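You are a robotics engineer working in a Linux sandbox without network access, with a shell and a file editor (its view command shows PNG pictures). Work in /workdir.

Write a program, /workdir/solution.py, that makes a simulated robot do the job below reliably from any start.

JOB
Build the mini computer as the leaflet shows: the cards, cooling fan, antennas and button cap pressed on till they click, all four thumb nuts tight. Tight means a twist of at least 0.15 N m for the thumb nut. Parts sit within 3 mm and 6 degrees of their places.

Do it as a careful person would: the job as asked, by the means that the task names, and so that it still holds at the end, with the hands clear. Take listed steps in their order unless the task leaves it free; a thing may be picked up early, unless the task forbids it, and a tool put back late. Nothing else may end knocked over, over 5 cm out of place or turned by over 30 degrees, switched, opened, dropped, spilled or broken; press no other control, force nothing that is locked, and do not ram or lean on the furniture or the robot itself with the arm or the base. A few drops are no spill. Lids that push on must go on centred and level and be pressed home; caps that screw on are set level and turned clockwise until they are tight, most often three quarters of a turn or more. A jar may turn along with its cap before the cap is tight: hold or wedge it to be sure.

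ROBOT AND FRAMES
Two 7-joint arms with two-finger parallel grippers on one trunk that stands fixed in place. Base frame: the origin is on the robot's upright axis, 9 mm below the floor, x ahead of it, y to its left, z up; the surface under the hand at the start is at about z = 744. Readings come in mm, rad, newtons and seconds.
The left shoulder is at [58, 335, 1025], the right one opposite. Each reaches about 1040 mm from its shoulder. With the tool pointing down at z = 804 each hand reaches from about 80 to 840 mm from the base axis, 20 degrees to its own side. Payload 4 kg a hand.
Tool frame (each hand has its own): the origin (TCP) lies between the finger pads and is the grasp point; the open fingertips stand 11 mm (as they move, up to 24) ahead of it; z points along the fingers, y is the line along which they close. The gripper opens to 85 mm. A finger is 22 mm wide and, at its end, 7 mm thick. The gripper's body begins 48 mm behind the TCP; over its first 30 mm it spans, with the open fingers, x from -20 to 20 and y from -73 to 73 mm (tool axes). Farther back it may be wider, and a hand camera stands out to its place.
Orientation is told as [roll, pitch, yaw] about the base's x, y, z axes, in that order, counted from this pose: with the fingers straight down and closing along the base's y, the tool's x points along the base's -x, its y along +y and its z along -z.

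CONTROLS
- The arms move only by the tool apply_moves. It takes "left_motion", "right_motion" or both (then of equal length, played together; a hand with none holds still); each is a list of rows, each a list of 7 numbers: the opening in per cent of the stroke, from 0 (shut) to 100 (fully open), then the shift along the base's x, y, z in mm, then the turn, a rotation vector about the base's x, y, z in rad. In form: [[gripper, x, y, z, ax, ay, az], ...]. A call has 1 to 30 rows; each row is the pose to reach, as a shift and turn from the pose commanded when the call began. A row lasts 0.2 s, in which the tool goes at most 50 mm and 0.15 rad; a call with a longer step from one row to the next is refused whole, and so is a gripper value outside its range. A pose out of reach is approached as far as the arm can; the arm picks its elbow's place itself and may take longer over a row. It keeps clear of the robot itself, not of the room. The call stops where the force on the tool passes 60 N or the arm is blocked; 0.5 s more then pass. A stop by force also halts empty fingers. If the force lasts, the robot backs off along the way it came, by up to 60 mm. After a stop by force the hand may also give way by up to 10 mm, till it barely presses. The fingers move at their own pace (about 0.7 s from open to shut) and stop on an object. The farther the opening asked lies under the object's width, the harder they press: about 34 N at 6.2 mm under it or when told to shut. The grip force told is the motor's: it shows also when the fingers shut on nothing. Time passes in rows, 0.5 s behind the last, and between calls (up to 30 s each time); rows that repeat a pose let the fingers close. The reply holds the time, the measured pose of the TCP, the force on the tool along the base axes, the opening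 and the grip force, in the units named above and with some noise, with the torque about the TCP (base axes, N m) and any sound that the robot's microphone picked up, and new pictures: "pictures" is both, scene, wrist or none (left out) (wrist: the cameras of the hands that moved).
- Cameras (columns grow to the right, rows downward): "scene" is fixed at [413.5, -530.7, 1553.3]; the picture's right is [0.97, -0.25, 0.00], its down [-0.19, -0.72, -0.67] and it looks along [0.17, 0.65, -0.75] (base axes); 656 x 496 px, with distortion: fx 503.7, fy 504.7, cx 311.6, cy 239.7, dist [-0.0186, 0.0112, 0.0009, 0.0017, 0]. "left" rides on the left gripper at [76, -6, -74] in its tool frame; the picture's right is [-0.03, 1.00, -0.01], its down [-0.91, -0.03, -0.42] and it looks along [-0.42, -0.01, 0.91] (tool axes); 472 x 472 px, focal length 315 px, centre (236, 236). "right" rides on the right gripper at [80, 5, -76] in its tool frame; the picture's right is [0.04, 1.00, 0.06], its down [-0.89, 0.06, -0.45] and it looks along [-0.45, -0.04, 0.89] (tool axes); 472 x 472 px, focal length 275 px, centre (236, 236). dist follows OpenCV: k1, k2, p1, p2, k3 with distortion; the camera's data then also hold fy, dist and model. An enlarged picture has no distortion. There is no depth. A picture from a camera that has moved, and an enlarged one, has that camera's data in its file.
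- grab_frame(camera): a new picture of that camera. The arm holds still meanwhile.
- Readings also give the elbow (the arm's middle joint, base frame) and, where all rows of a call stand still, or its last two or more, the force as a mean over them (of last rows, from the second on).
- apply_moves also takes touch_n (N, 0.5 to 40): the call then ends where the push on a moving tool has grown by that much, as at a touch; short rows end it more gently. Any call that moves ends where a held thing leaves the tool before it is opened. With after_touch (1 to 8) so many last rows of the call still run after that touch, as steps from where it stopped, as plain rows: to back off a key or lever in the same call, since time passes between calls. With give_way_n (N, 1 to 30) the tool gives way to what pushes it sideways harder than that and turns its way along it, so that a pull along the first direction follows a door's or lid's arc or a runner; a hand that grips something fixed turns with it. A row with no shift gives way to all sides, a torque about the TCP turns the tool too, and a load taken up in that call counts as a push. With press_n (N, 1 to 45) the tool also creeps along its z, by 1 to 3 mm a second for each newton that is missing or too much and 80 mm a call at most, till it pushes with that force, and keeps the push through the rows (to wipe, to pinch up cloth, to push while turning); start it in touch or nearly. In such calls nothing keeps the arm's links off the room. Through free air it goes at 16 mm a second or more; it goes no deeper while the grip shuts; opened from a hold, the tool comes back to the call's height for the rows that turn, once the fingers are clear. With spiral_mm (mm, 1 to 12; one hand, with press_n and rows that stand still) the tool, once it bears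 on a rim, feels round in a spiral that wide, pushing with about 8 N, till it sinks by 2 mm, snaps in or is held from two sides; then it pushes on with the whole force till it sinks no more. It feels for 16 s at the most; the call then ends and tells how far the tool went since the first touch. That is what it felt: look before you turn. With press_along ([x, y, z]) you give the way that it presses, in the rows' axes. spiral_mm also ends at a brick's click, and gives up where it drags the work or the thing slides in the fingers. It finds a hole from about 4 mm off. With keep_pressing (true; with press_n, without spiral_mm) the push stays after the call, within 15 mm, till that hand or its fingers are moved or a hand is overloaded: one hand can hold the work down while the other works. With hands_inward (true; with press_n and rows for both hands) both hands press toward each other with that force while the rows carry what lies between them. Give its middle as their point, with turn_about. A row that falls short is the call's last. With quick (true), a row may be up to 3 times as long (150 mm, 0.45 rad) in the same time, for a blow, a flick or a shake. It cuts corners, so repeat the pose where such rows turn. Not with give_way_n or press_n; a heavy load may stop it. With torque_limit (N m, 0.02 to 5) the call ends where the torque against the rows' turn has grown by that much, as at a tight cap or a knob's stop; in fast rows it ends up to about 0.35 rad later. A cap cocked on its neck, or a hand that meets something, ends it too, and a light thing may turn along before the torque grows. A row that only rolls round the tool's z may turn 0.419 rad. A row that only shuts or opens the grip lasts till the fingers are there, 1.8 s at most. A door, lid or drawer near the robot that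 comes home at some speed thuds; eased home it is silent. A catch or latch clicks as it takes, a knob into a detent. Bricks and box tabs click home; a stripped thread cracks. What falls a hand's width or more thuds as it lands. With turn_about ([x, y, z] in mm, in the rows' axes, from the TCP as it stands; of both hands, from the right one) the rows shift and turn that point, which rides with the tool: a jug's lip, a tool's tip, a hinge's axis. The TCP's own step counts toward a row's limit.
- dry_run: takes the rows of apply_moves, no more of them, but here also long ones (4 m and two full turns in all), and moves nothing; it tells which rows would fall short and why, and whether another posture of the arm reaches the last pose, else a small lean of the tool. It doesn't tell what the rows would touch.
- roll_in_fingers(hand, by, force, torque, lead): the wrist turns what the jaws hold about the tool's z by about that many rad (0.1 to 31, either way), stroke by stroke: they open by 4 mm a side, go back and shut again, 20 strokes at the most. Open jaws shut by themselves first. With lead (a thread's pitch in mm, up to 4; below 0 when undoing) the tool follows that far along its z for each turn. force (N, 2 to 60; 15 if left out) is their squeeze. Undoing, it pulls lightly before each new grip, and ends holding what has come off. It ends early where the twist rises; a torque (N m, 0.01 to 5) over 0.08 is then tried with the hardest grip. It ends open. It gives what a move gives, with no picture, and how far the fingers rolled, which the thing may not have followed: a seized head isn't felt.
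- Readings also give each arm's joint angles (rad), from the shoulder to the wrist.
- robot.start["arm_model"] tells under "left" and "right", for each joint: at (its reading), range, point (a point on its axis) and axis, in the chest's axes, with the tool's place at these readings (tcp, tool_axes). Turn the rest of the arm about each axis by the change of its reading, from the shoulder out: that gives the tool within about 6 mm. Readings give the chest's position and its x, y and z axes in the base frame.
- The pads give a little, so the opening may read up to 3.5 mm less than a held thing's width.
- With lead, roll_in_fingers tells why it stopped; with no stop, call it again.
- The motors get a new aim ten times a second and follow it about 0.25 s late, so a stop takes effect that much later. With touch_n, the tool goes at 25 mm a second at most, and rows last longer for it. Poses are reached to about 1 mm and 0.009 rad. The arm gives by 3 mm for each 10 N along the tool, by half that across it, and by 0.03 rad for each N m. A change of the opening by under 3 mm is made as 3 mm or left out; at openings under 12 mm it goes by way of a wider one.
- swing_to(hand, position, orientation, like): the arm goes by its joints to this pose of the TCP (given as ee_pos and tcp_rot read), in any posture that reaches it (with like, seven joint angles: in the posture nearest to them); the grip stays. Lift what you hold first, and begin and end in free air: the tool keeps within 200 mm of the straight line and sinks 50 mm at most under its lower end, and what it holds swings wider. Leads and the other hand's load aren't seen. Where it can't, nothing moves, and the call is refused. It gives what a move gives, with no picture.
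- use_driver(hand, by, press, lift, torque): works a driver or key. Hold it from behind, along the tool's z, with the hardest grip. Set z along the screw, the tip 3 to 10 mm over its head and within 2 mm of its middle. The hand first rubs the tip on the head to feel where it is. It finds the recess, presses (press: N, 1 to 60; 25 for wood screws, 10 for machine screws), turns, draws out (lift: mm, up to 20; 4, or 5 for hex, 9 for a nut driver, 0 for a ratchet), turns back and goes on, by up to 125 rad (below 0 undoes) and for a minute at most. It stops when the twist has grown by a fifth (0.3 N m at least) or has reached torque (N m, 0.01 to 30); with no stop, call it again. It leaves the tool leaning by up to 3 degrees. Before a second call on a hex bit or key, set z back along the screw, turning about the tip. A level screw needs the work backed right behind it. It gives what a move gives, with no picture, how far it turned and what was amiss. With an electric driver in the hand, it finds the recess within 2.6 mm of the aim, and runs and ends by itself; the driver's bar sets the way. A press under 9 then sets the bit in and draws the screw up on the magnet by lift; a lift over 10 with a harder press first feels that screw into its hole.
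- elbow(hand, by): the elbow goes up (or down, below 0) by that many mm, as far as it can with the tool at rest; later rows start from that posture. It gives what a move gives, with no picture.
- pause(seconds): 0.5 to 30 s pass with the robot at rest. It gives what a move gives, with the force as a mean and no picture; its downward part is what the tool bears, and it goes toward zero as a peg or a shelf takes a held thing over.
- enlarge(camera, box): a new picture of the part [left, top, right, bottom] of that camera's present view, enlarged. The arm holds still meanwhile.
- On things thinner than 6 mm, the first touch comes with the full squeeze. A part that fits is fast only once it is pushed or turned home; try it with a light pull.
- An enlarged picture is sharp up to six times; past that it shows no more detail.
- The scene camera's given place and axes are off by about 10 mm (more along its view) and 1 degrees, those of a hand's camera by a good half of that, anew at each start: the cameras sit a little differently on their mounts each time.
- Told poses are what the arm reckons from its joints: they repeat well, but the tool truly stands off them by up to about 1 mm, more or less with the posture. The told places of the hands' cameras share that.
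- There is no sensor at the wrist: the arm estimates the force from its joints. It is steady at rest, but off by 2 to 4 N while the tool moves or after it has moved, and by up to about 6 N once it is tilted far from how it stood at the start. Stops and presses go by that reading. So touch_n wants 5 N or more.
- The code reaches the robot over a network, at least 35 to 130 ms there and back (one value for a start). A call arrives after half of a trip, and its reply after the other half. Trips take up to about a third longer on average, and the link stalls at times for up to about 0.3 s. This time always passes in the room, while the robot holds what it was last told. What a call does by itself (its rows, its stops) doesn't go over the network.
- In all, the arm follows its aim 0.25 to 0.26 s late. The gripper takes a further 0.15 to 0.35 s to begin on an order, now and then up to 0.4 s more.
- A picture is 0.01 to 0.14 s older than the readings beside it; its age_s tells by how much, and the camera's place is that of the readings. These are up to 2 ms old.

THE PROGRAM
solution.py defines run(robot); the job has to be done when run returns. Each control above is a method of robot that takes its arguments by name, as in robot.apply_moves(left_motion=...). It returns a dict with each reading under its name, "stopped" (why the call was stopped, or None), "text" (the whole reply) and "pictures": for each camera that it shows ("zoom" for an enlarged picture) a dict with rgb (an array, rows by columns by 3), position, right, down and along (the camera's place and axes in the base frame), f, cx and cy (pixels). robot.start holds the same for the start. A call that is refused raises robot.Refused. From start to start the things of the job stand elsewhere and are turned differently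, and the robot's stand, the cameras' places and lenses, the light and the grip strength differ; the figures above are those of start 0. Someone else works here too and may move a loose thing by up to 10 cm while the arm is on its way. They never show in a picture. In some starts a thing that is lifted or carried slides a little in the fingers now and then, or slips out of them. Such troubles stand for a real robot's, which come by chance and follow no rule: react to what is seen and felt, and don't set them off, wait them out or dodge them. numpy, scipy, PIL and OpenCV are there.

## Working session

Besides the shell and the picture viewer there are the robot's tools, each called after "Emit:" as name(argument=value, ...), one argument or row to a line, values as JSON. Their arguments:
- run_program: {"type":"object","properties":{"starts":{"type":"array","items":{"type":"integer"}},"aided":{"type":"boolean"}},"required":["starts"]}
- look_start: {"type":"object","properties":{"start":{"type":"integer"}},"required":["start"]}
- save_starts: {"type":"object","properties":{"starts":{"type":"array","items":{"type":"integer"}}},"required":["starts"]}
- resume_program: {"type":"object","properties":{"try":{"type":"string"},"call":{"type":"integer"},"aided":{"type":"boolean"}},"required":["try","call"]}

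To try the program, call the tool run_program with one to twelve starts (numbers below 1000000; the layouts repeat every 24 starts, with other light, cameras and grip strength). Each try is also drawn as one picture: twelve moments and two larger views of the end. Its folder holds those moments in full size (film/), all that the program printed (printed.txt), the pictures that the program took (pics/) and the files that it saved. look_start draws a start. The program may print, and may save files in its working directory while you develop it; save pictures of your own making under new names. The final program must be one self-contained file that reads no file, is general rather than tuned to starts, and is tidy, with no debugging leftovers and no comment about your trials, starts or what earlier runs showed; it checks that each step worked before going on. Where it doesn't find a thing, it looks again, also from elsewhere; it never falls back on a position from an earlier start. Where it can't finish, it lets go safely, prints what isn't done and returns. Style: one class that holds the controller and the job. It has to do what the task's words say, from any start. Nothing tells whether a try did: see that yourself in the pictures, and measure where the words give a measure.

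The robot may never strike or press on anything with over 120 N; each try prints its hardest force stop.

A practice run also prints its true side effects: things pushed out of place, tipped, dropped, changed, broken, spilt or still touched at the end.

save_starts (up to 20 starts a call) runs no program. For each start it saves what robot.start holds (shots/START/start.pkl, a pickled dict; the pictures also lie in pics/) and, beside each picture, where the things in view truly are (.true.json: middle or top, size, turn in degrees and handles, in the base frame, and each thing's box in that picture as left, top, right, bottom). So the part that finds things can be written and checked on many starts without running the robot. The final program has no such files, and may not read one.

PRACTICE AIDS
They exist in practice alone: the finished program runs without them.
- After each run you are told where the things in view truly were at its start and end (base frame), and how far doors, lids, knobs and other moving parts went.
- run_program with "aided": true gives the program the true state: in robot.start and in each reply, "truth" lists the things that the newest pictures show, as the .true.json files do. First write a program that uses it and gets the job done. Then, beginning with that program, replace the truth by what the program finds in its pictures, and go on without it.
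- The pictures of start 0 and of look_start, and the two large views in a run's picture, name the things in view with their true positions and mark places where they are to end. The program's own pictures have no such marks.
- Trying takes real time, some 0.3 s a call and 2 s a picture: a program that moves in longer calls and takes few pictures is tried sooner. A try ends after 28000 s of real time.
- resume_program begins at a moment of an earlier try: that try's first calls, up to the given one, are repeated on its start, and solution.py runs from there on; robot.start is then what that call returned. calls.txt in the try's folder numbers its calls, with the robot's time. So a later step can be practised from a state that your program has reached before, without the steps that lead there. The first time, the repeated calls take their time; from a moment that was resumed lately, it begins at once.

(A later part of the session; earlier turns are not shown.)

Emit:
run_program(
  starts=[4,5,9,10],
  aided=true,
)

```text
start 4: the program ran to its end; ended at 789 s after 424 calls; force stops 0; side effects: none; picture: runs/023_start4/film.png
truly, at the start (base frame, mm): base plate middle [573.0, 159.0, 770.0], turned 178.0 degrees; main board middle [815.0, 324.0, 739.0], turned 86.0 degrees; processor middle [631.0, -238.0, 748.0], turned 129.0 degrees; heat sink middle [581.0, 353.0, 742.0], turned 80.0 degrees; top plate middle [370.0, 260.0, 739.0], turned -78.0 degrees; spacer middle [491.0, -24.0, 753.0], turned -148.0 degrees; spacer middle [669.0, -387.0, 753.0], turned -37.0 degrees; spacer middle [456.0, -162.0, 753.0], turned -143.0 degrees; spacer middle [899.0, -259.0, 753.0], turned 15.0 degrees; memory stick middle [656.0, -49.0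, 753.0], turned -74.0 degrees; memory stick middle [666.0, -85.0, 753.0], turned -74.0 degrees; storage card middle [677.0, -121.0, 753.0], turned -74.0 degrees; network card middle [591.0, -106.0, 753.0], turned -74.0 degrees; cooling fan middle [735.0, 525.0, 735.0], turned 22.0 degrees; thumb nut middle [503.0, 12.0, 735.0], turned -3.0 degrees; thumb nut middle [732.0, 35.0, 735.0], turned 90.0 degrees
truly, at the end (base frame, mm): base plate middle [570.0, 150.0, 770.0], turned 179.0 degrees; main board middle [570.0, 151.0, 758.0], turned -1.0 degrees; heat sink middle [558.0, 152.0, 769.0], turned 89.0 degrees; top plate middle [370.0, 260.0, 739.0], turned -78.0 degrees; spacer middle [646.0, 209.0, 773.0], turned -155.0 degrees; spacer middle [495.0, 92.0, 773.0], turned -37.0 degrees; spacer middle [497.0, 212.0, 773.0], turned -169.0 degrees; spacer middle [899.0, -259.0, 753.0], turned 15.0 degrees; memory stick middle [607.0, 150.0, 765.0], turned 179.0 degrees; memory stick middle [631.0, 150.0, 765.0], turned -1.0 degrees; storage card middle [505.0, 152.0, 765.0], turned -1.0 degrees; network card middle [557.0, 100.0, 765.0], turned 179.0 degrees; cooling fan middle [558.0, 152.0, 782.0], turned -2.0 degrees; thumb nut middle [503.0, 12.0, 735.0], turned -3.0 degrees; thumb nut middle [732.0, 35.0, 735.0], turned 90.0 degrees; thumb nut middle [670.0, 359.0, 735.0], turned -133.0 degrees
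Setback: neither hand can take the spacer.
Setback: neither hand can take the spacer.
Setback: neither hand can take the spacer.
Setback: neither hand can take the spacer.
Setback: neither hand can take the spacer.
Setback: neither hand can take the spacer.
Setback: neither hand can take the spacer.
Setback: neither hand can take the spacer.
Stopped: 8 attempts have failed.  Not done: spacer, top plate, thumb nut, thumb nut, thumb nut, thumb nut, button cap, antenna, antenna.

start 5: the program ran to its end; ended at 2121 s after 645 calls; force stops 0; side effects: none; picture: runs/023_start5/film.png
truly, at the start (base frame, mm): base plate middle [634.0, -45.0, 769.0], turned -85.0 degrees; main board middle [809.0, 206.0, 740.0], turned -1.0 degrees; processor middle [660.0, -405.0, 748.0], turned 82.0 degrees; heat sink middle [714.0, 394.0, 743.0], turned 143.0 degrees; top plate middle [609.0, 158.0, 739.0], turned 43.0 degrees; spacer middle [329.0, -270.0, 752.0], turned -65.0 degrees; spacer middle [480.0, -365.0, 752.0], turned -131.0 degrees; spacer middle [762.0, -143.0, 752.0], turned -95.0 degrees; spacer middle [365.0, -379.0, 752.0], turned -100.0 degrees; memory stick middle [754.0, -254.0, 753.0], turned -99.0 degrees; memory stick middle [748.0, -288.0, 753.0], turned -99.0 degrees; storage card middle [742.0, -323.0, 753.0], turned -99.0 degrees; network card middle [675.0, -276.0, 753.0], turned -99.0 degrees; cooling fan middle [655.0, 303.0, 736.0], turned 27.0 degrees; thumb nut middle [526.0, -145.0, 736.0], turned -129.0 degrees; thumb nut middle [605.0, -381.0, 736.0], turned -106.0 degrees
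truly, at the end (base frame, mm): base plate middle [635.0, -45.0, 769.0], turned -85.0 degrees; main board middle [634.0, -44.0, 757.0], turned -85.0 degrees; top plate middle [636.0, -45.0, 802.0], turned -85.0 degrees; spacer middle [698.0, -110.0, 771.0], turned -125.0 degrees; spacer middle [586.0, -120.0, 771.0], turned -91.0 degrees; spacer middle [573.0, 20.0, 771.0], turned -94.0 degrees; memory stick middle [640.0, -102.0, 764.0], turned -85.0 degrees; network card middle [549.0, -42.0, 733.0], turned -85.0 degrees; thumb nut middle [684.0, 31.0, 802.0], turned 44.0 degrees; thumb nut middle [572.0, 20.0, 802.0], turned -171.0 degrees; thumb nut middle [585.0, -120.0, 802.0], turned 23.0 degrees; thumb nut middle [697.0, -110.0, 802.0], turned 159.0 degrees; antenna middle [692.0, -74.0, 834.0], turned 85.0 degrees; antenna middle [686.0, -7.0, 834.0], turned 6.0 degrees; button cap middle [611.0, -86.0, 802.0], turned -51.0 degrees; purple plug middle [401.0, -679.0, 737.0], turned -106.0 degrees
Setback: the fingers missed the cooling fan.
Setback: the cooling fan isn't where it was.
The computer is built.

start 9: the program ran to its end; ended at 649 s after 327 calls; force stops 0; side effects: none; picture: runs/023_start9/film.png
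truly, at the start (base frame, mm): base plate middle [605.0, -54.0, 778.0], turned -73.0 degrees; main board middle [369.0, 98.0, 749.0], turned -4.0 degrees; processor middle [688.0, -327.0, 757.0], turned -82.0 degrees; heat sink middle [636.0, 225.0, 751.0], turned 134.0 degrees; top plate middle [865.0, 216.0, 748.0], turned -175.0 degrees; spacer middle [751.0, -78.0, 761.0], turned -27.0 degrees; spacer middle [507.0, -320.0, 761.0], turned 135.0 degrees; spacer middle [829.0, -75.0, 761.0], turned -127.0 degrees; spacer middle [547.0, -304.0, 761.0], turned 116.0 degrees; memory stick middle [727.0, -151.0, 762.0], turned -78.0 degrees; memory stick middle [735.0, -186.0, 762.0], turned -78.0 degrees; storage card middle [742.0, -220.0, 762.0], turned -78.0 degrees; network card middle [663.0, -201.0, 762.0], turned -78.0 degrees; cooling fan middle [452.0, -76.0, 745.0], turned 173.0 degrees; thumb nut middle [481.0, 33.0, 745.0], turned -174.0 degrees; thumb nut middle [544.0, -210.0, 745.0], turned 106.0 degrees
truly, at the end (base frame, mm): base plate middle [603.0, -52.0, 778.0], turned -72.0 degrees; main board middle [602.0, -52.0, 766.0], turned 107.0 degrees; processor middle [605.0, -63.0, 762.0], turned -74.0 degrees; heat sink middle [636.0, 225.0, 751.0], turned 134.0 degrees; top plate middle [865.0, 216.0, 748.0], turned -175.0 degrees; spacer middle [751.0, -78.0, 761.0], turned -27.0 degrees; spacer middle [507.0, -320.0, 761.0], turned 135.0 degrees; spacer middle [829.0, -75.0, 761.0], turned -127.0 degrees; spacer middle [547.0, -304.0, 761.0], turned 116.0 degrees; memory stick middle [592.0, -18.0, 773.0], turned -73.0 degrees; memory stick middle [592.0, 1.0, 766.0], turned 162.0 degrees; storage card middle [742.0, -223.0, 762.0],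 turned -78.0 degrees; network card middle [664.0, -202.0, 762.0], turned -78.0 degrees; cooling fan middle [452.0, -76.0, 745.0], turned 173.0 degrees; thumb nut middle [481.0, 33.0, 745.0], turned -174.0 degrees; thumb nut middle [544.0, -210.0, 745.0], turned 106.0 degrees
Setback: the memory stick has slipped out.
Setback: the memory stick isn't where it was.
Setback: the memory stick isn't where it was.
Setback: the memory stick isn't where it was.
Setback: the memory stick isn't where it was.
Setback: the memory stick isn't where it was.
Setback: the memory stick isn't where it was.
Setback: the memory stick isn't on its seat.
Setback: neither hand can take the memory stick.
Stopped: 8 attempts have failed.  Not done: memory stick, network card, storage card, heat sink, cooling fan, spacer, spacer, spacer, spacer, top plate, thumb nut, thumb nut, thumb nut, thumb nut, button cap, antenna, antenna.

start 10: the program ran to its end; ended at 863 s after 404 calls; force stops 0; side effects: none; picture: runs/023_start10/film.png
truly, at the start (base frame, mm): base plate middle [613.0, -71.0, 777.0], turned 18.0 degrees; main board middle [401.0, 46.0, 748.0], turned -42.0 degrees; processor middle [598.0, -358.0, 756.0], turned -112.0 degrees; heat sink middle [719.0, 273.0, 751.0], turned 150.0 degrees; top plate middle [860.0, 208.0, 747.0], turned -82.0 degrees; spacer middle [779.0, -429.0, 760.0], turned 155.0 degrees; spacer middle [591.0, -296.0, 768.0], turned -93.0 degrees; spacer middle [772.0, -132.0, 760.0], turned -29.0 degrees; spacer middle [531.0, -405.0, 760.0], turned -26.0 degrees; memory stick middle [698.0, -215.0, 761.0], turned -102.0 degrees; memory stick middle [691.0, -250.0, 761.0], turned -102.0 degrees; storage card middle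 [684.0, -285.0, 761.0], turned -102.0 degrees; network card middle [618.0, -235.0, 761.0], turned -102.0 degrees; cooling fan middle [674.0, 171.0, 744.0], turned -95.0 degrees; thumb nut middle [475.0, 341.0, 744.0], turned -153.0 degrees; thumb nut middle [805.0, -164.0, 744.0], turned -168.0 degrees
truly, at the end (base frame, mm): base plate middle [616.0, -70.0, 777.0], turned 18.0 degrees; main board middle [616.0, -69.0, 765.0], turned 18.0 degrees; processor middle [589.0, -179.0, 745.0], turned -88.0 degrees; heat sink middle [719.0, 273.0, 751.0], turned 150.0 degrees; spacer middle [591.0, -296.0, 768.0], turned -93.0 degrees; spacer middle [531.0, -405.0, 760.0], turned -26.0 degrees; network card middle [619.0, -235.0, 761.0], turned -102.0 degrees; cooling fan middle [674.0, 171.0, 744.0], turned -95.0 degrees; thumb nut middle [475.0, 341.0, 744.0], turned -153.0 degrees; antenna middle [625.0, -404.0, 784.0], turned -95.0 degrees; button cap middle [474.0, -275.0, 744.0], turned 64.0 degrees; purple patch lead middle [373.0, -705.0, 741.0]; purple plug middle [458.0, -704.0, 744.0], turned -104.0 degrees; purple plug middle [440.0, -751.0, 744.0], turned -104.0 degrees
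Setback: the main board isn't where it was.
Setback: the processor has slipped out.
Setback: stopped in row 14 (right hand): the held thing left the tool; the commanded pose is now the measured one.
Setback: the processor can't be found.
Setback: the processor can't be found.
Setback: the processor can't be found.
Setback: the processor can't be found.
Setback: the processor can't be found.
Setback: the processor can't be found.
Stopped: 8 attempts have failed.  Not done: processor, memory stick, memory stick, network card, storage card, heat sink, cooling fan, spacer, spacer, spacer, spacer, top plate, thumb nut, thumb nut, thumb nut, thumb nut, button cap, antenna, antenna.
```

```bash
cd /workdir; cut -c1-170 runs/023_start5/log.txt | sed -n '14,200p' | grep -v '^\S* \S* apply_moves \(stopped\|TOUCH\)' | head -150
```

```text
[54 v23] ===== base
[58 v25] work base plate [-0.05 -0.28] -0.0 0.56 0.93 507
[58 v25] ===== main board
[58 v25] plan left 2 0.48 [809.94 206.01 730.06] 3.13 [-0.   -0.15  0.  ] 20.49
[63 v27] look main board [0.15 0.32 0.  ] 0.0 0.67 0.95 0.24 0.94 0.95
[68 v27] gripped 20.8 20.49 95.3 [-0.57  0.05  0.79]
[70 v28] hold main board [0.01 0.08 0.19] -0.34 0.93 [-0.01  0.25  0.17] -0.69 0.94 w 20.8
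[70 v28] lookout 0.35 [-121.37    0.      0.  ]
[74 v29] hold main board [-0.02  0.05 -0.51] -0.0 0.95 [-0.05  0.04 -0.52] 0.03 0.95 w 20.8
[75 v30] doubt 0.22
[75 v30] work base plate [0.27 0.13] -0.03 0.48 0.98 149
[78 v30] touch [ 0.44 -0.28 -0.53] [1.5, -0.6, 3.5]
[84 v32] seated main board [ 0.25 -0.32 -0.29] 0.0 0.59 0.92 0.3 0.92 0.92
[84 v32] ===== processor
[84 v32] plan right 2 0.12 [ 659.77 -405.26  745.31] 3.02 [0. 0. 0.] 32.4
[89 v34] look processor [ 0.25 -0.06 -0.06] 0.0 0.48 0.63 0.91 0.62 0.63
[94 v34] gripped 32.3 32.4 94.9 [-0.34  0.43  0.17]
[96 v35] hold processor [ 0.36 -0.   -0.13] -0.0 0.99 [3.04 1.5  0.16] 17.21 0.77 w 32.3
[96 v35] lookout 0.1 [-30.43 -30.43   0.  ]
[98 v36] hold processor [-0.12  0.   -0.06] -0.0 0.98 [2.84 2.12 0.23] 11.69 0.57 w 32.3
[99 v37] doubt 0.11
[99 v37] work main board [-0.3  -0.12] 0.12 0.62 0.92 490
[102 v37] touch [-0.26  0.26 -0.77] [-0.8, -1.2, 3.2]
[109 v40] doubt 0.12
[109 v40] work main board [0.33 0.74] 0.11 0.63 0.92 446
[109 v40] seated processor [ 0.24 -0.64  0.43] 0.0 0.42 0.76 2.01 0.79 0.76
[109 v40] ===== memory stick
[109 v40] plan right 2 0.19 [ 753.72 -253.28  737.68] 2.99 [-0.02 -0.15  0.  ] 4.57
[113 v42] look memory stick [ 0.19 -0.68 -0.39] 0.0 0.77 0.79 1.27 0.8 0.79
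[118 v42] gripped 4.8 4.57 91.1 [-0.6   0.52  0.34]
[120 v43] hold memory stick [-0.05 -0.   -0.07] 0.0 0.92 [-9.98  1.81  0.56] -1.64 0.88 w 4.8
[120 v43] lookout 0.13 [0. 0. 0.]
[122 v44] hold memory stick [-0.48  0.    0.3 ] 0.0 0.88 [10.11  0.89 -0.09] 7.66 0.83 w 4.8
[123 v45] doubt 0.14
[123 v45] work main board [-0.13 -0.49] -0.07 0.59 0.87 457
[126 v45] apply_moves heard: snap
[126 v45] touch [ 0.88  0.4  -0.43] [-0.9, -1.0, 3.7]
[126 v45] pressed True [ 0.88  0.4  -0.43] [-0.9, -1.0, 3.7]
[128 v45] ===== memory stick
[128 v45] plan right 2 0.78 [ 748.33 -288.33  737.68] 2.98 [-0.02 -0.15  0.  ] 4.57
[132 v47] look memory stick [-0.11 -0.   -0.42] 0.0 0.78 0.85 0.46 0.85 0.85
[137 v47] gripped 4.8 4.57 91.6 [ 0.48 -0.   -0.21]
[139 v48] hold memory stick [-0.26  0.   -0.16] 0.0 0.86 [-11.09  -1.79   0.7 ] 1.34 0.74 w 4.8
[139 v48] lookout 0.16 [0. 0. 0.]
[141 v49] hold memory stick [ 0.04 -0.    0.21] 0.0 0.79 [11.85  2.11 -0.35] -1.13 0.62 w 4.8
[142 v50] doubt 0.15
[142 v50] work main board [0.36 0.38] -0.07 0.61 0.88 463
[145 v50] apply_moves heard: snap
[145 v50] touch [-0.03  0.26 -0.3 ] [-2.0, -1.0, 5.2]
[145 v50] pressed True [-0.03  0.26 -0.3 ] [-2.0, -1.0, 5.2]
[147 v50] ===== network card
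[147 v50] plan right 2 0.13 [ 675.21 -276.1   737.68] -1.73 [0. 0. 0.] 4.57
[151 v52] look network card [-0.12 -0.21 -0.5 ] 0.0 0.85 0.99 1.36 0.99 0.99
[156 v52] gripped 4.8 4.57 90.8 [-0.02 -0.03  0.14]
[158 v53] hold network card [-0.27 -0.   -0.27] 0.0 0.61 [-5.89  1.5  -0.05] -12.83 0.68 w 4.8
[158 v53] lookout 0.14 [0. 0. 0.]
[160 v54] hold network card [-0.32  0.    0.45] 0.0 0.68 [11.97  2.4   0.21] -10.31 0.31 w 4.8
[161 v55] doubt 0.15
[161 v55] work main board [-0.15  0.21] 0.02 0.52 0.91 391
[164 v55] touch [ 0.42 -0.14  0.69] [-1.8, -1.9, 5.3]
[165 v55] press 22 [584.9 -37.  787.6] [-2.8, -1.9, 21.7]
[166 v55] apply_moves heard: snap
[166 v55] press 35 [584.8 -37.2 786.5] [-2.6, -0.9, 33.7]
[166 v55] pressed True [ 0.12  0.06 -0.51] [-2.6, -0.9, 33.7]
[168 v55] apply_moves heard: pop
[168 v55] ===== storage card
[168 v55] plan right 2 0.2 [ 743.48 -323.46  737.68] 2.98 [-0.02 -0.15  0.  ] 4.57
[172 v57] look storage card [-1.18  0.55 -0.5 ] 0.0 0.6 0.75 0.28 0.75 0.75
[177 v57] gripped 4.8 4.57 91.0 [ 0.3  -0.19  0.48]
[179 v58] hold storage card [-0.25  0.   -0.2 ] 0.0 0.83 [-10.01  -2.09  -0.09] -4.9 0.84 w 4.8
[179 v58] lookout 0.16 [0. 0. 0.]
[182 v59] hold storage card [-0.56  0.    0.35] 0.0 0.86 [ 9.03 -0.92 -0.11] -1.52 0.71 w 4.8
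[183 v60] doubt 0.15
[183 v60] work main board [-0.95 -0.84] 0.11 0.51 0.86 373
[186 v60] apply_moves heard: snap | stopped in row 8 (right hand): TOUCH
[186 v60] touch [ 0.6  0.1 -0. ] [0.1, -0.1, 1.2]
[186 v60] pressed True [ 0.6  0.1 -0. ] [0.1, -0.1, 1.2]
[188 v60] ===== heat sink
[188 v60] plan left 2 0.25 [714.9  393.97 730.06] 2.49 [-0.09 -0.12  0.  ] 47.65
[193 v62] look heat sink [ 0.12  0.15 -0.24] 0.0 0.73 0.82 0.77 0.81 0.82
[198 v62] gripped 47.7 47.65 91.5 [-0.14  0.31  0.35]
[200 v63] hold heat sink [ 0.38 -0.   -0.1 ] 0.0 0.92 [ 0.34  0.05 -0.11] -0.08 0.92 w 47.7
[200 v63] lookout 0.13 [ 0.  55.9  0. ]
[203 v64] hold heat sink [-0.52  0.   -0.28] -0.0 0.83 [-0.64  0.17 -0.31] -0.53 0.87 w 47.7
[204 v65] doubt 0.13
[204 v65] work main board [0.35 0.25] -0.04 0.6 0.88 314
[207 v65] touch [ 0.32 -0.27 -0.57] [-0.2, 0.4, 3.9]
[214 v68] doubt 0.11
[214 v68] work main board [-0.11  0.05] -0.03 0.58 0.9 326
[214 v68] seated heat sink [-0.33 -0.04 -0.58] 0.0 0.76 0.79 0.68 0.8 0.79
[214 v68] ===== cooling fan
[214 v68] plan left 2 0.18 [655.87 303.6  730.06] -2.68 [ 0.07 -0.13  0.  ] 47.46
[218 v70] look cooling fan [ 0.2  -0.05 -0.18] 0.0 0.53 0.74 0.26 0.77 0.74
[223 v70] gripped 0.0 47.46 55.9 [-0.08  0.06  0.84]
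[224 v70] TROUBLE the fingers missed the cooling fan
[225 v70] ===== again
[225 v70] plan left 2 0.2 [656.07 303.55 729.88] 2.03 [0. 0. 0.] 47.46
[229 v72] look cooling fan [-1.18  5.38  0.38] 0.0 0.02 0.0 0.36 0.0 0.0
[229 v72] TROUBLE the cooling fan isn't where it was
[230 v72] ===== again
[237 v75] cooling fan [([735.0, 247.0, 736.0], 1, (0.66), (0.94)), ([720.0, 240.0, 755.0], 84, (0.39), (0.55)), ([720.0, 240.0, 755.0], 84, (0.37), (0.52)), ([729.0, 262.
[243 v78] cooling fan [([735.0, 247.0, 736.0], 0, (0.64), (0.92)), ([738.0, 231.0, 758.0], 85, (0.23), (0.32))]
[243 v78] plan left 2 0.23 [734.66 246.62 730.3 ] -2.67 [ 0.06 -0.13  0.  ] 47.46
[247 v80] look cooling fan [ 0.08  0.18 -0.44] 0.0 0.52 0.76 0.18 0.76 0.76
[252 v80] gripped 47.7 47.46 91.5 [0.46 0.04 0.07]
[254 v81] hold cooling fan [ 0.33 -0.   -0.28] -0.0 0.8 [ 1.94 -1.15  0.06] -1.5 0.85 w 47.7
[254 v81] lookout 0.23 [-54.05   0.     0.  ]
[256 v82] hold cooling fan [-0.14  0.    0.52] -0.0 0.86 [ 0.53 -0.49  0.64] -0.66 0.88 w 47.7
[257 v83] doubt 0.12
[257 v83] work main board [0.29 0.16] -0.02 0.57 0.91 295
[258 v84] mark heat sink [-0.09  0.03] 0.23 0.85 108
[261 v84] touch [ 0.46 -0.48  0.68] [0.4, 0.9, 4.5]
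[262 v84] apply_moves heard: snap
[262 v84] press 22 [632.  -33.3 798.7] [-0.7, 2.7, 20.5]
[262 v84] pressed True [ 0.36 -0.38 -0.72] [-0.7, 2.7, 20.5]
[264 v84] ===== spacer
[264 v84] plan right 2 0.16 [ 480.19 -365.2   730.06] 2.88 [0. 0. 0.] 13.34
[269 v86] look spacer [ 0.02 -0.34  0.05] 0.0 0.76 1.0 0.07 1.0 1.0
[274 v86] gripped 12.5 13.34 94.1 [0.26 0.48 0.24]
[276 v87] hold spacer [-0.15 -0.    0.06] -0.0 0.74 [9.42 0.89 0.09] -17.43 0.62 w 12.5
[276 v87] lookout 0.25 [-31.08  31.08   0.  ]
[278 v88] hold spacer [-0.02  0.    0.2 ] -0.0 0.73 [ 2.31 -2.1   0.05] 2.25 0.7 w 12.5
[279 v89] doubt 0.17
[279 v89] work main board [-0.38 -0.32] 0.02 0.51 0.73 287
[280 v90] mark posts [ 0.3  -0.22] 0.0 0.95 44
[283 v90] touch [ 0.72 -0.69 43.86] [-0.7, 0.3, 0.1]
[284 v90] apply_moves the right tool went since the first touch: [-0.8, -0.2, -43.8] | stopped in row 6 (right hand): it sank and bears again, or is held from two sides; 
[284 v90] spiral [-0.18 -0.79 -0.04] [-0.2, 0.6, 1.0]
[291 v93] doubt 0.19
[291 v93] work main board [-0.14  0.26] -0.21 0.5 0.8 240
[291 v93] seated spacer [ 0.21 -0.3  -0.47] 0.0 0.62 0.88 0.07 0.85 0.88
[291 v93] ===== spacer
[291 v93] plan left 2 0.22 [ 329.23 -269.51  730.06] 2.09 [-0.13 -0.07  0.  ] 13.34
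[296 v95] look spacer [ 0.5  -0.73 -0.35] 0.0 0.71 1.0 0.09 1.0 1.0
[301 v95] gripped 13.1 13.34 94.3 [-0.09  0.16  0.17]
[303 v96] hold spacer [-0.53 -0.   -0.16] -0.0 0.75 [ 5.99 -2.39 -0.  ] -2.05 0.69 w 13.1
[303 v96] lookout 0.19 [-46.62 -46.62   0.  ]
[305 v97] hold spacer [ 0.58 -0.    0.25] 0.0 0.73 [ 7.18 -2.42  0.38] 14.13 0.48 w 13.1
[306 v98] doubt 0.15
[306 v98] work main board [ 0.43 -0.07] 0.14 0.59 0.91 286
[307 v99] mark posts [ 0.4  -0.25] -0.0 0.99 84
[310 v99] touch [-0.19 -0.29 -0.26] [-0.6, 1.8, 4.5]
[317 v102] doubt 0.2
[317 v102] work main board [0.05 0.25] 0.18 0.52 0.83 218
[317 v102] seated spacer [-0.03 -0.5  -0.06] 0.0 0.62 0.94 0.18 0.94 0.94
[317 v102] ===== spacer
[317 v102] plan right 2 0.19 [ 364.45 -378.39  730.06] 2.88 [ 0.04  0.14 -0.  ] 13.34
[322 v104] look spacer [ 0.51 -0.47 -0.06] 0.0 0.77 0.99 0.05 1.0 0.99
[327 v104] gripped 13.1 13.34 94.9 [ 0.43  0.15 -0.02]
[329 v105] hold spacer [ 0.04 -0.    0.04] -0.0 0.98 [ 2.16 -2.39 -0.16] 1.66 0.96 w 13.1
```

View /workdir/runs/023_start5/film.png

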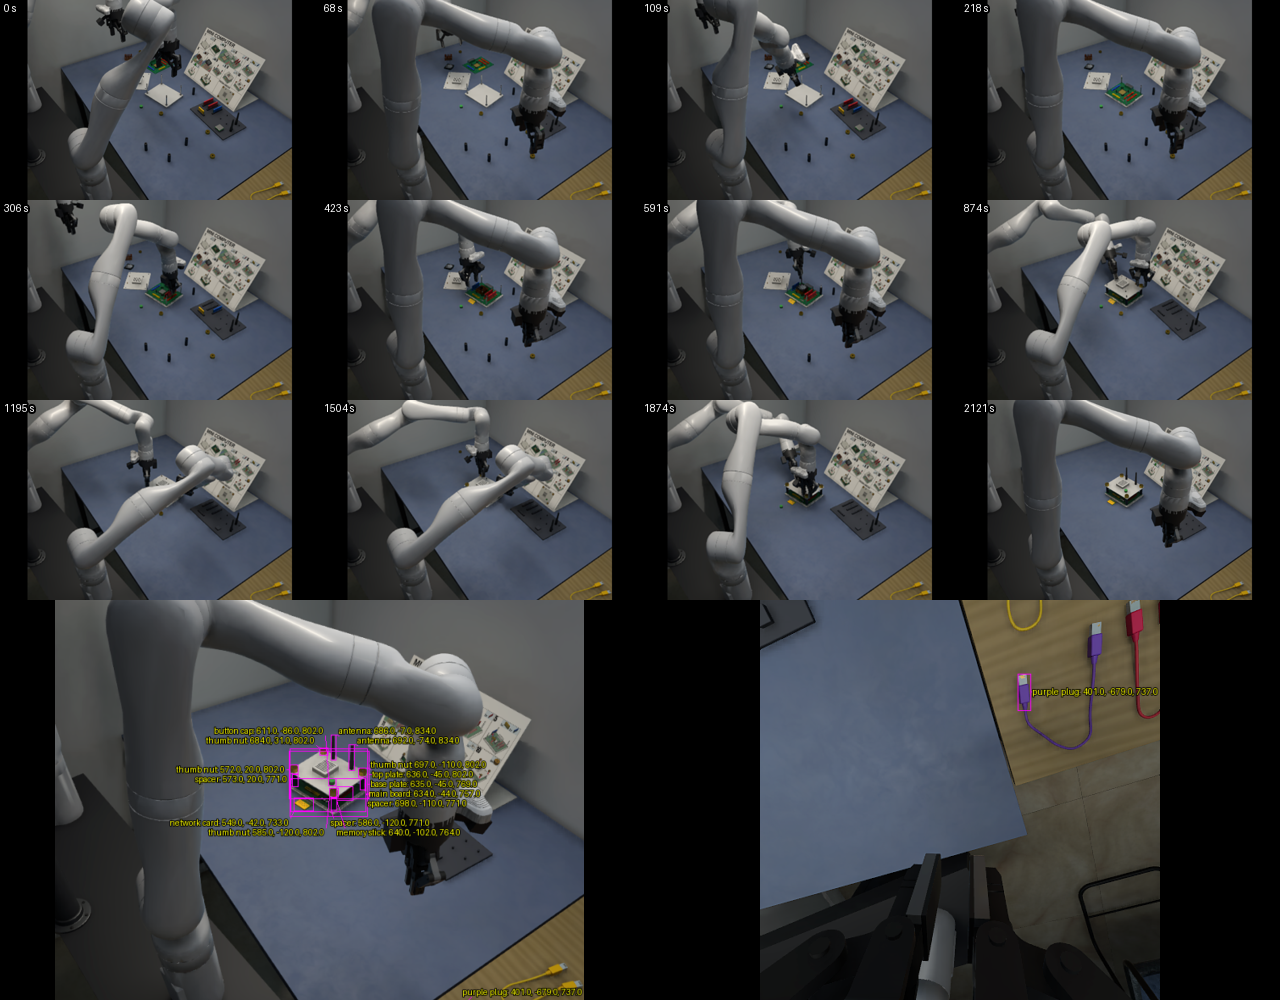

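```bash
cd /workdir && sed -n '156,169p' runs/023_start5/trace.txt | cut -c1-330; grep -h "heard" runs/02[0-3]*/log.txt | sed 's/.*heard/heard/' | cut -c1-30 | sort | uniq -c; ls -la --time-style=full-iso runs/023_start*/printed.txt; head -3 runs/023_start5/calls.txt | cut -c1-200
```

```text
156 apply_moves right {'right_motion': 2} t 326.8 [674.9, -276.2, 775.0] [0.005, -0.003, -1.728] F [-0.5, -0.8, -0.6] T [0.18, -0.11, 0.01] w 4.8 90.8 q [0.091, 0.991, 0.007, 1.154, -0.002, 0.993, 1.328] [410.9, -304.0, 1254.9] 
157 apply_moves right {'right_motion': 7} t 328.8 [675.0, -276.2, 800.5] [0.005, -0.003, -1.728] F [0.5, 0.1, -0.5] T [0.04, 0.09, 0.04] w 4.8 91.3 q [0.089, 0.956, 0.005, 1.138, 0.0, 1.042, 1.326] [403.1, -305.0, 1267.3] 
158 enlarge right {'camera': 'right', 'box': [124, 214, 334, 424]} t 328.8 [675.0, -276.2, 800.5] [0.005, -0.003, -1.728] F [0.5, 0.1, -0.5] T [0.04, 0.09, 0.04] w 4.8 91.3 q [0.089, 0.956, 0.005, 1.138, 0.0, 1.042, 1.326] [403.1, -305.0, 1267.3] 
159 apply_moves right {'right_motion': 18} t 333.7 [585.3, -37.3, 867.5] [-0.002, -0.002, -1.476] F [0.1, 0.1, 0.1] T [0.04, 0.02, 0.08] w 4.8 91.4 q [0.48, 0.846, -0.054, 1.141, 0.045, 1.157, 1.129] [341.9, -189.0, 1303.7] 
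160 enlarge right {'camera': 'right', 'box': [123, 214, 335, 426]} t 333.7 [585.3, -37.3, 867.5] [-0.002, -0.002, -1.476] F [0.1, 0.1, 0.1] T [0.04, 0.02, 0.08] w 4.8 91.4 q [0.48, 0.846, -0.054, 1.141, 0.045, 1.157, 1.129] [341.9, -189.0, 1303.7] 
161 grab_frame right {'camera': 'right'} t 333.7 [585.3, -37.3, 867.5] [-0.002, -0.002, -1.476] F [0.1, 0.1, 0.1] T [0.04, 0.02, 0.08] w 4.8 91.4 q [0.48, 0.846, -0.054, 1.141, 0.045, 1.157, 1.129] [341.9, -189.0, 1303.7] 
162 apply_moves right {'right_motion': 6} t 335.9 [585.1, -37.8, 804.6] [0.0, 0.002, -1.478] F [0.3, 0.1, -0.7] T [0.0, 0.13, 0.06] w 4.8 91.2 q [0.476, 0.92, -0.058, 1.21, 0.052, 1.012, 1.126] [360.0, -180.8, 1279.9] 
163 apply_moves right {'right_motion': 4, 'touch_n': 7} t 337.3 [584.1, -37.1, 796.2] [0.0, 0.002, -1.478] F [-0.8, -0.3, 0.0] T [0.11, -0.04, 0.12] w 4.8 91.2 q [0.478, 0.93, -0.058, 1.218, 0.054, 0.995, 1.122] [362.0, -180.1, 1276.9] 
164 apply_moves right {'right_motion': 7, 'touch_n': 7} t 339.3 [585.1, -37.4, 787.7] [0.0, 0.0, -1.478] F [-1.8, -1.9, 5.3] T [0.13, -0.07, 0.11] w 4.8 91.5 q [0.478, 0.944, -0.058, 1.218, 0.056, 0.979, 1.121] [365.0, -178.0, 1271.9] 
165 apply_moves right {'right_motion': 6, 'press_n': 22, 'press_along': [0, 0, -1], 'give_way_n': 2} t 341.2 [584.9, -37.0, 787.6] [0.007, 0.0, -1.478] F [-2.8, -1.9, 21.7] T [0.02, 0.04, 0.08] w 4.8 90.9 q [0.48, 0.941, -0.058, 1.227, 0.059, 0.969, 1.117] [364.0, -178.1, 1273.0] 
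166 apply_moves right {'right_motion': 6, 'press_n': 35, 'press_along': [0, 0, -1], 'give_way_n': 2} t 343.0 [584.8, -37.2, 786.5] [0.011, 0.002, -1.478] F [-2.6, -0.9, 33.7] T [-0.21, 0.15, 0.09] w 4.8 90.6 q [0.478, 0.939, -0.058, 1.236, 0.059, 0.958, 1.117] [364.0, -178.1, 1273.0] ['heard: snap']
167 apply_moves right {'right_motion': 2} t 345.4 [584.4, -37.4, 786.6] [0.005, -0.002, -1.478] F [-0.2, -0.1, 0.0] T [0.05, -0.07, 0.07] w 9.9 0.0 q [0.48, 0.941, -0.059, 1.23, 0.063, 0.967, 1.114] [364.0, -178.1, 1273.0] 
168 apply_moves right {'right_motion': 7} t 347.4 [577.8, -40.6, 830.5] [-0.012, -0.007, -1.478] F [-0.5, -0.7, -0.4] T [0.08, -0.05, -0.1] w 9.9 0.0 q [0.475, 0.88, -0.07, 1.203, 0.063, 1.075, 1.114] [351.0, -186.9, 1293.1] ['heard: pop']
169 apply_moves right {'right_motion': 22} t 352.5 [710.5, -368.5, 833.8] [0.002, 0.146, 2.988] F [-1.1, -0.1, -1.1] T [0.02, -0.23, 0.05] w 9.9 0.1 q [0.108, 0.909, 0.342, 1.171, -0.312, 0.963, 0.098] [392.0, -299.9, 1281.9] 
      1 heard: pop
     34 heard: snap
      3 heard: snap | stopped in row 6
      2 heard: snap | stopped in row 8
      1 heard: snap | stops so far: 1 
     31 heard: thud
-rw-r--r-- 1 agent agent 685 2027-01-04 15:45:19.681893348 +0000 runs/023_start10/printed.txt
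-rw-r--r-- 1 agent agent 481 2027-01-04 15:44:13.251260018 +0000 runs/023_start4/printed.txt
-rw-r--r-- 1 agent agent 113 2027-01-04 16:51:21.001333903 +0000 runs/023_start5/printed.txt
-rw-r--r-- 1 agent agent 640 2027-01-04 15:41:47.877813073 +0000 runs/023_start9/printed.txt
1 5.4 s apply_moves
2 7.0 s apply_moves
3 12.4 s apply_moves
```

```bash
cd /workdir && cut -c1-150 runs/023_start5/log.txt | sed -n '175,420p' | grep -v '^\S* \S* apply_moves \(stopped\|TOUCH\)' | grep -v 'lookout\|doubt\|gripped\|hold \| plan \|work ' | head -150
```

```text
[344 v111] seated spacer [-0.17 -0.42 -0.45] 0.0 0.69 0.95 0.06 0.96 0.95
[344 v111] ===== spacer
[348 v113] look spacer [-0.36 -0.24 -0.29] 0.0 0.72 1.0 0.02 1.0 1.0
[359 v117] mark posts [-0.26  0.16] -0.0 0.99 84
[362 v117] touch [-0.18  0.52 43.93] [-1.8, -0.9, 0.0]
[363 v117] apply_moves the right tool went since the first touch: [-0.6, -1.1, -43.8] | stopped in row 6 (right hand): it sank and bears again, or is 
[363 v117] spiral [-0.28 -0.58  0.23] [-0.7, -0.8, 0.3]
[370 v120] seated spacer [ 0.17  0.39 -0.11] 0.0 0.65 0.96 0.03 0.96 0.96
[370 v120] ===== top plate
[375 v122] look top plate [ 0.14 -0.19 -0.19] 0.0 0.71 1.0 0.14 1.0 1.0
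[387 v126] mark posts [-0.23 -0.22] -0.21 0.94 36
[390 v126] touch [ 0.66 -0.4  -0.17] [-0.1, 0.8, 0.5]
[397 v128] seated top plate [ 0.43 -0.28 -0.06] 0.0 0.7 1.0 0.18 1.0 1.0
[397 v128] ===== thumb nut
[404 v130] look thumb nut [-0.2  -0.18 -0.1 ] 0.0 0.79 1.0 0.8 1.0 1.0
[416 v134] mark posts [-0.46  0.2 ] -0.0 1.0 26
[419 v134] touch [ 0.14  0.18 -0.36] [-0.8, -1.4, 4.2]
[421 v134] ===== tighten
[421 v134] brace right 21.74 [628.23  23.55 795.82] ((2.7402352787893247), ([-0.76,  0.26,  0.  ]))
[425 v134] fingertips [ 0.32  0.56 -1.16] [0.1, -1.5, 1.2]
[430 v136] look thumb nut [-0.28 -0.13 -0.76] 0.0 0.77 0.96 0.1 0.95 0.96
[435 v136] roll_in_fingers fingers rolled: 15.533 | strokes: 6
[435 v136] rolled [ 1.51 -0.7  -2.72] [-3.6, 0.9, 13.6]
[436 v136] roll_in_fingers fingers rolled: 12.566 | strokes: 5
[436 v136] rolled [ 0.38 -0.19 -3.73] [-3.5, 0.6, 13.6]
[437 v136] roll_in_fingers fingers rolled: 12.566 | strokes: 5
[437 v136] rolled [ 0.53 -0.38 -3.92] [-2.5, 0.5, 13.3]
[438 v136] roll_in_fingers fingers rolled: 4.643 | strokes: 6 | stopped: the twist at the wrist rose to the torque asked for
[438 v136] rolled [-0.25  0.14 -3.22] [-2.2, 0.1, 13.4]
[446 v139] seated thumb nut [-0.38  0.44 -0.03] 0.0 0.7 0.99 0.77 0.99 0.99
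[446 v139] ===== thumb nut
[450 v141] look thumb nut [-0.08  0.06 -0.2 ] 0.0 0.8 0.99 0.06 1.0 0.99
[461 v145] mark posts [-0.23  0.32] -0.0 0.96 26
[464 v145] touch [0.54 0.68 3.79] [-0.3, -1.0, -0.1]
[465 v145] apply_moves the right tool went since the first touch: [-0.5, -0.3, -0.2]
[465 v145] spiral [-0.46  0.08 -0.21] [7.1, 7.2, 3.8]
[467 v145] ===== tighten
[467 v145] brace left 36.3 [ 640.82 -113.84  795.82] ((-2.878216872853004), ([ 0.79,  0.15, -0.  ]))
[470 v145] fingertips [ 0.78 -0.35 -1.86] [-2.5, 3.3, -0.2]
[475 v147] look thumb nut [ 0.18  0.05 -0.69] 0.0 0.8 0.96 0.14 0.96 0.96
[480 v147] roll_in_fingers fingers rolled: 15.882 | strokes: 6
[480 v147] rolled [ 0.05 -0.1  -0.79] [-5.2, 2.3, 13.3]
[481 v147] roll_in_fingers fingers rolled: 15.708 | strokes: 6
[481 v147] rolled [-0.28 -0.05 -2.39] [-4.8, 2.7, 13.2]
[482 v147] roll_in_fingers fingers rolled: 12.2 | strokes: 7
[482 v147] rolled [-0.62  0.49 -3.39] [-4.3, 3.0, 13.1]
[483 v147] roll_in_fingers fingers rolled: 0.035 | strokes: 2 | stopped: the twist at the wrist rose to the torque asked for
[483 v147] rolled [ 0.03 -0.01 -2.19] [-4.1, 3.3, 14.3]
[491 v150] seated thumb nut [-0.22 -0.17 -0.37] 0.0 0.72 1.0 0.7 1.0 1.0
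[491 v150] ===== thumb nut
[495 v152] look thumb nut [ 0.41 -0.45 -0.7 ] 0.0 0.8 0.99 0.46 0.99 0.99
[506 v156] mark posts [ 0.02 -0.02] -0.0 1.0 26
[509 v156] touch [-0.04  0.18 -0.35] [-1.4, 1.5, 4.6]
[511 v156] ===== tighten
[511 v156] brace left 28.97 [ 642.14 -113.64  795.82] ((-2.8786617648685895), ([ 0.79,  0.15, -0.  ]))
[514 v156] fingertips [ 0.16 -0.35 -1.66] [-1.9, 3.1, -0.3]
[519 v158] look thumb nut [-0.23  0.25 -0.8 ] 0.0 0.78 0.97 0.25 0.97 0.97
[524 v158] roll_in_fingers fingers rolled: 15.533 | strokes: 6
[524 v158] rolled [ 0.23 -0.1  -1.88] [-5.2, 1.3, 13.6]
[525 v158] roll_in_fingers fingers rolled: 15.708 | strokes: 6
[525 v158] rolled [-0.81  0.19 -4.98] [-4.5, 1.6, 13.3]
[526 v158] roll_in_fingers fingers rolled: 12.566 | strokes: 5
[526 v158] rolled [-0.63  0.96 -6.08] [-4.2, 1.2, 14.5]
[527 v158] roll_in_fingers fingers rolled: 2.618 | strokes: 3 | stopped: the twist at the wrist rose to the torque asked for
[527 v158] rolled [-0.25  0.66 -5.08] [-3.9, 1.5, 14.3]
[535 v161] seated thumb nut [-0.27 -0.39 -0.67] 0.0 0.71 1.0 0.41 0.99 1.0
[535 v161] ===== thumb nut
[539 v163] look thumb nut [ 0.05  0.31 -0.3 ] 0.0 0.8 0.98 0.19 0.98 0.98
[551 v167] mark posts [0.1 0.1] 0.0 1.0 22
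[554 v167] touch [-0.1   0.22 -0.14] [-1.0, 2.3, 5.4]
[556 v167] ===== tighten
[556 v167] brace right 35.65 [629.86  23.12 795.82] ((2.74086183417508), ([-0.76,  0.26,  0.  ]))
[559 v167] fingertips [ 0.49 -0.42 -1.46] [0.4, 0.1, 0.6]
[564 v169] look thumb nut [-0.73  0.02  0.28] 0.0 0.79 0.95 0.94 0.95 0.95
[569 v169] roll_in_fingers fingers rolled: 15.882 | strokes: 6
[569 v169] rolled [-0.67 -0.18 -0.27] [-2.6, 2.4, 14.1]
[570 v169] roll_in_fingers fingers rolled: 15.708 | strokes: 6
[570 v169] rolled [ 0.64  0.08 -2.07] [-2.2, 1.9, 13.7]
[571 v169] roll_in_fingers fingers rolled: 12.566 | strokes: 5
[571 v169] rolled [-0.26  0.42 -3.27] [-1.8, 1.8, 13.7]
[572 v169] roll_in_fingers fingers rolled: 3.351 | strokes: 4 | stopped: the twist at the wrist rose to the torque asked for
[572 v169] rolled [-0.4  -0.08 -3.97] [-1.7, 1.5, 13.3]
[580 v172] seated thumb nut [ 0.47 -0.05 -0.18] 0.0 0.7 0.99 0.76 0.99 0.99
[580 v172] ===== button cap
[584 v174] look button cap [-0.21 -0.14 -0.63] 0.0 0.7 1.0 1.1 1.0 1.0
[597 v177] apply_moves heard: snap | stopped in row 8 (right hand): TOUCH
[597 v177] touch [-0.15 -0.12 -0.08] [-0.4, -0.8, 1.0]
[597 v177] pressed True [-0.15 -0.12 -0.08] [-0.4, -0.8, 1.0]
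[599 v177] ===== antenna
[603 v179] look antenna [ 0.06 -0.46 -0.4 ] 0.0 0.73 0.99 0.08 0.99 0.99
[617 v182] touch [0.25 0.03 0.84] [-1.7, 0.0, 4.7]
[618 v182] press 22 [684.4  -7.8 852.9] [-4.8, -1.0, 20.9]
[619 v182] apply_moves heard: snap
[619 v182] press 35 [683.4  -8.2 851.8] [-4.3, -0.8, 34.3]
[619 v182] pressed True [-0.85 -0.17 -0.46] [-4.3, -0.8, 34.3]
[621 v182] ===== antenna
[625 v184] look antenna [-0.19 -0.2  -0.36] 0.0 0.74 1.0 0.05 1.0 1.0
[638 v187] touch [ 0.14 -0.4   6.99] [-1.2, -0.5, 0.3]
[639 v187] apply_moves the right tool went since the first touch: [0.2, -0.8, 0.0]
[639 v187] spiral [ 0.44 -0.5   0.49] [-2.4, 2.4, 6.7]
[640 v187] press 22 [690.4 -74.3 852.8] [-4.9, -1.0, 21.2]
[641 v187] press 35 [690.2 -74.4 852.6] [-3.5, -2.6, 34.7]
[642 v187] apply_moves heard: snap | stops so far: 1 | stopped in row 6 (right hand): the arm was blocked; the commanded pose is now the measured one
[642 v187] press 45 [689.4 -73.7 851.9] [-0.9, -0.1, 2.7]
[642 v187] pressed True [-0.46  0.3  -0.51] [-0.9, -0.1, 2.7]
[643 v187] apply_moves stops so far: 1
[644 v187] apply_moves stops so far: 1
[645 v187] apply_moves stops so far: 1
```

```bash
cd /workdir && for r in 126,128 145,147 261,264 617,621 638,645; do sed -n "${r}p" runs/023_start5/trace.txt | cut -c1-230 | sed 's/ q \[.*//'; echo; done; grep -n "^16[5-9] " runs/023_start5/calls.txt; ls runs/023_start5 | head -50 | tr '\n' ' '
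```

```text
126 apply_moves right {'right_motion': 7, 'touch_n': 7} t 280.9 [635.6, -79.4, 788.2] [0.0, 0.145, -3.048] F [-0.9, -1.0, 3.7] T [-0.04, 0.12, 0.16] w 4.8 91.3
127 apply_moves right {'right_motion': 2} t 282.4 [635.3, -79.3, 786.2] [0.007, 0.15, -3.047] F [-0.6, -0.7, -0.1] T [0.03, -0.14, 0.13] w 9.9 0.1
128 apply_moves right {'right_motion': 7} t 284.5 [635.1, -78.8, 855.2] [0.007, 0.15, -3.047] F [-1.2, -0.6, -0.6] T [0.06, -0.06, -0.08] w 9.9 0.1

145 apply_moves right {'right_motion': 7, 'touch_n': 7} t 309.5 [638.3, -102.0, 788.1] [-0.001, 0.15, -3.051] F [-2.0, -1.0, 5.2] T [-0.02, -0.06, 0.19] w 4.8 90.9
146 apply_moves right {'right_motion': 2} t 311.5 [638.3, -102.0, 788.1] [-0.003, 0.148, -3.051] F [-0.7, -0.4, 0.2] T [0.1, -0.17, 0.17] w 9.9 0.0
147 apply_moves right {'right_motion': 7} t 313.5 [638.2, -102.7, 852.0] [-0.003, 0.15, -3.051] F [-0.2, 0.3, -1.2] T [0.05, -0.05, -0.17] w 9.9 0.5

261 apply_moves left {'left_motion': 7, 'touch_n': 7} t 509.2 [632.1, -33.4, 800.1] [0.002, 0.154, -3.045] F [0.4, 0.9, 4.5] T [-0.19, 0.21, 0.13] w 47.7 90.7
262 apply_moves left {'left_motion': 6, 'press_n': 22, 'press_along': [0, 0, -1], 'give_way_n': 2} t 511.1 [632.0, -33.3, 798.7] [0.003, 0.157, -3.049] F [-0.7, 2.7, 20.5] T [-0.15, 0.39, 0.04] w 47.7 91.1
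263 apply_moves left {'left_motion': 2} t 512.9 [631.8, -33.2, 798.9] [0.003, 0.155, -3.049] F [-0.4, 1.0, 1.6] T [-0.21, -0.08, 0.04] w 52.8 0.2
264 apply_moves left {'left_motion': 6} t 514.7 [629.2, -30.9, 838.5] [-0.004, 0.15, -3.051] F [0.6, 1.9, 0.0] T [-0.32, 0.09, 0.01] w 52.8 0.1

617 apply_moves right {'right_motion': 9, 'touch_n': 7} t 2048.1 [684.5, -8.0, 853.1] [-0.006, 0.155, -2.792] F [-1.7, 0.0, 4.7] T [0.14, -0.16, 0.05] w 8.8 94.8
618 apply_moves right {'right_motion': 6, 'press_n': 22, 'press_along': [0, 0, -1], 'give_way_n': 2} t 2049.9 [684.4, -7.8, 852.9] [-0.002, 0.157, -2.792] F [-4.8, -1.0, 20.9] T [0.0, -0.09, -0.07] w 8.8 95.0
619 apply_moves right {'right_motion': 6, 'press_n': 35, 'press_along': [0, 0, -1], 'give_way_n': 2} t 2051.8 [683.4, -8.2, 851.8] [-0.004, 0.167, -2.793] F [-4.3, -0.8, 34.3] T [0.01, 0.07, -0.07] w 8.8 95.5
620 apply_moves right {'right_motion': 2} t 2054.1 [683.5, -8.1, 851.9] [-0.003, 0.164, -2.793] F [-1.4, -0.2, 0.6] T [0.24, -0.16, -0.09] w 13.6 0.3
621 apply_moves right {'right_motion': 7} t 2056.1 [677.5, -12.3, 881.4] [0.002, 0.138, -2.793] F [-1.4, -0.3, 0.1] T [0.22, -0.15, 0.04] w 13.1 0.0

638 apply_moves right {'right_motion': 8, 'touch_n': 7} t 2089.2 [690.0, -74.4, 859.4] [-0.003, 0.157, 2.964] F [-1.2, -0.5, 0.3] T [0.22, -0.21, -0.12] w 8.8 94.7
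639 apply_moves right {'right_motion': 6, 'press_n': 10, 'press_along': [0, 0, -1], 'spiral_mm': 2.5} t 2106.9 [690.3, -74.5, 852.9] [-0.013, 0.153, 2.953] F [-2.4, 2.4, 6.7] T [0.27, -0.26, 0.06] w 8.8 94.8
640 apply_moves right {'right_motion': 6, 'press_n': 22, 'press_along': [0, 0, -1], 'give_way_n': 2} t 2108.7 [690.4, -74.3, 852.8] [-0.012, 0.153, 2.965] F [-4.9, -1.0, 21.2] T [0.34, -0.22, 0.05] w 8.8 94.4
641 apply_moves right {'right_motion': 6, 'press_n': 35, 'press_along': [0, 0, -1], 'give_way_n': 2} t 2110.6 [690.2, -74.4, 852.6] [-0.016, 0.16, 2.965] F [-3.5, -2.6, 34.7] T [0.42, 0.13, 0.03] w 8.8 94.8
642 apply_moves right {'right_motion': 6, 'press_n': 45, 'press_along': [0, 0, -1], 'give_way_n': 2} t 2113.0 [689.4, -73.7, 851.9] [-0.004, 0.171, 2.97] F [-0.9, -0.1, 2.7] T [0.22, -0.07, -0.01] w 8.8 94.9
643 apply_moves right {'right_motion': 2} t 2114.4 [689.3, -73.8, 850.7] [-0.004, 0.171, 2.97] F [-2.0, -1.3, 0.1] T [0.3, -0.38, 0.02] w 14.1 0.3
644 apply_moves right {'right_motion': 7} t 2116.4 [689.6, -74.0, 912.7] [-0.005, 0.174, 2.971] F [-1.8, -1.5, -0.7] T [0.43, -0.36, -0.07] w 14.1 0.2
645 apply_moves right {'right_motion': 17} t 2120.5 [350.6, -560.1, 1039.7] [-0.004, 0.004, 2.639] F [0.2, -0.3, 0.4] T [0.2, 0.21, -0.1] w 14.1 0.0

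165:165 341.2 s apply_moves
166:166 343.0 s apply_moves
167:167 345.4 s apply_moves
168:168 347.4 s apply_moves
169:169 352.5 s apply_moves
calls.txt film film.png log.txt pics printed.txt solution.py state_0054.pkl state_0058.pkl state_0084.pkl state_0109.pkl state_0128.pkl state_0147.pkl state_0168.pkl state_0188.pkl state_0214.pkl state_0225.pkl state_0230.pkl state_0264.pkl state_0291.pkl state_0317.pkl state_0344.pkl state_0370.pkl state_0397.pkl state_0421.pkl state_0446.pkl state_0467.pkl state_0491.pkl state_0511.pkl state_0535.pkl state_0556.pkl state_0580.pkl state_0599.pkl state_0621.pkl trace.txt views.pkl 
```

```bash
cd /workdir && ls -la --time-style=full-iso runs/023_start5/state_*.pkl | awk '{print $7,$9}' | cut -c1-8,19-60 | head -40; ls runs/023_start5/pics | wc -l; du -sh runs; df -h /workdir | tail -1
```

```text
15:34:35 runs/023_start5/state_0054.pkl
15:34:53 runs/023_start5/state_0058.pkl
15:35:32 runs/023_start5/state_0084.pkl
15:36:02 runs/023_start5/state_0109.pkl
15:36:31 runs/023_start5/state_0128.pkl
15:36:58 runs/023_start5/state_0147.pkl
15:37:28 runs/023_start5/state_0168.pkl
15:37:55 runs/023_start5/state_0188.pkl
15:38:28 runs/023_start5/state_0214.pkl
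15:38:40 runs/023_start5/state_0225.pkl
15:38:46 runs/023_start5/state_0230.pkl
15:39:39 runs/023_start5/state_0264.pkl
15:40:28 runs/023_start5/state_0291.pkl
15:41:05 runs/023_start5/state_0317.pkl
15:41:49 runs/023_start5/state_0344.pkl
15:42:37 runs/023_start5/state_0370.pkl
15:43:16 runs/023_start5/state_0397.pkl
15:43:54 runs/023_start5/state_0421.pkl
15:58:20 runs/023_start5/state_0446.pkl
15:59:45 runs/023_start5/state_0467.pkl
16:14:44 runs/023_start5/state_0491.pkl
16:15:16 runs/023_start5/state_0511.pkl
16:31:59 runs/023_start5/state_0535.pkl
16:32:33 runs/023_start5/state_0556.pkl
16:48:37 runs/023_start5/state_0580.pkl
16:49:02 runs/023_start5/state_0599.pkl
16:49:48 runs/023_start5/state_0621.pkl
382
1.9G	runs
/dev/vda        252G  3.4G   78G   5% /
```

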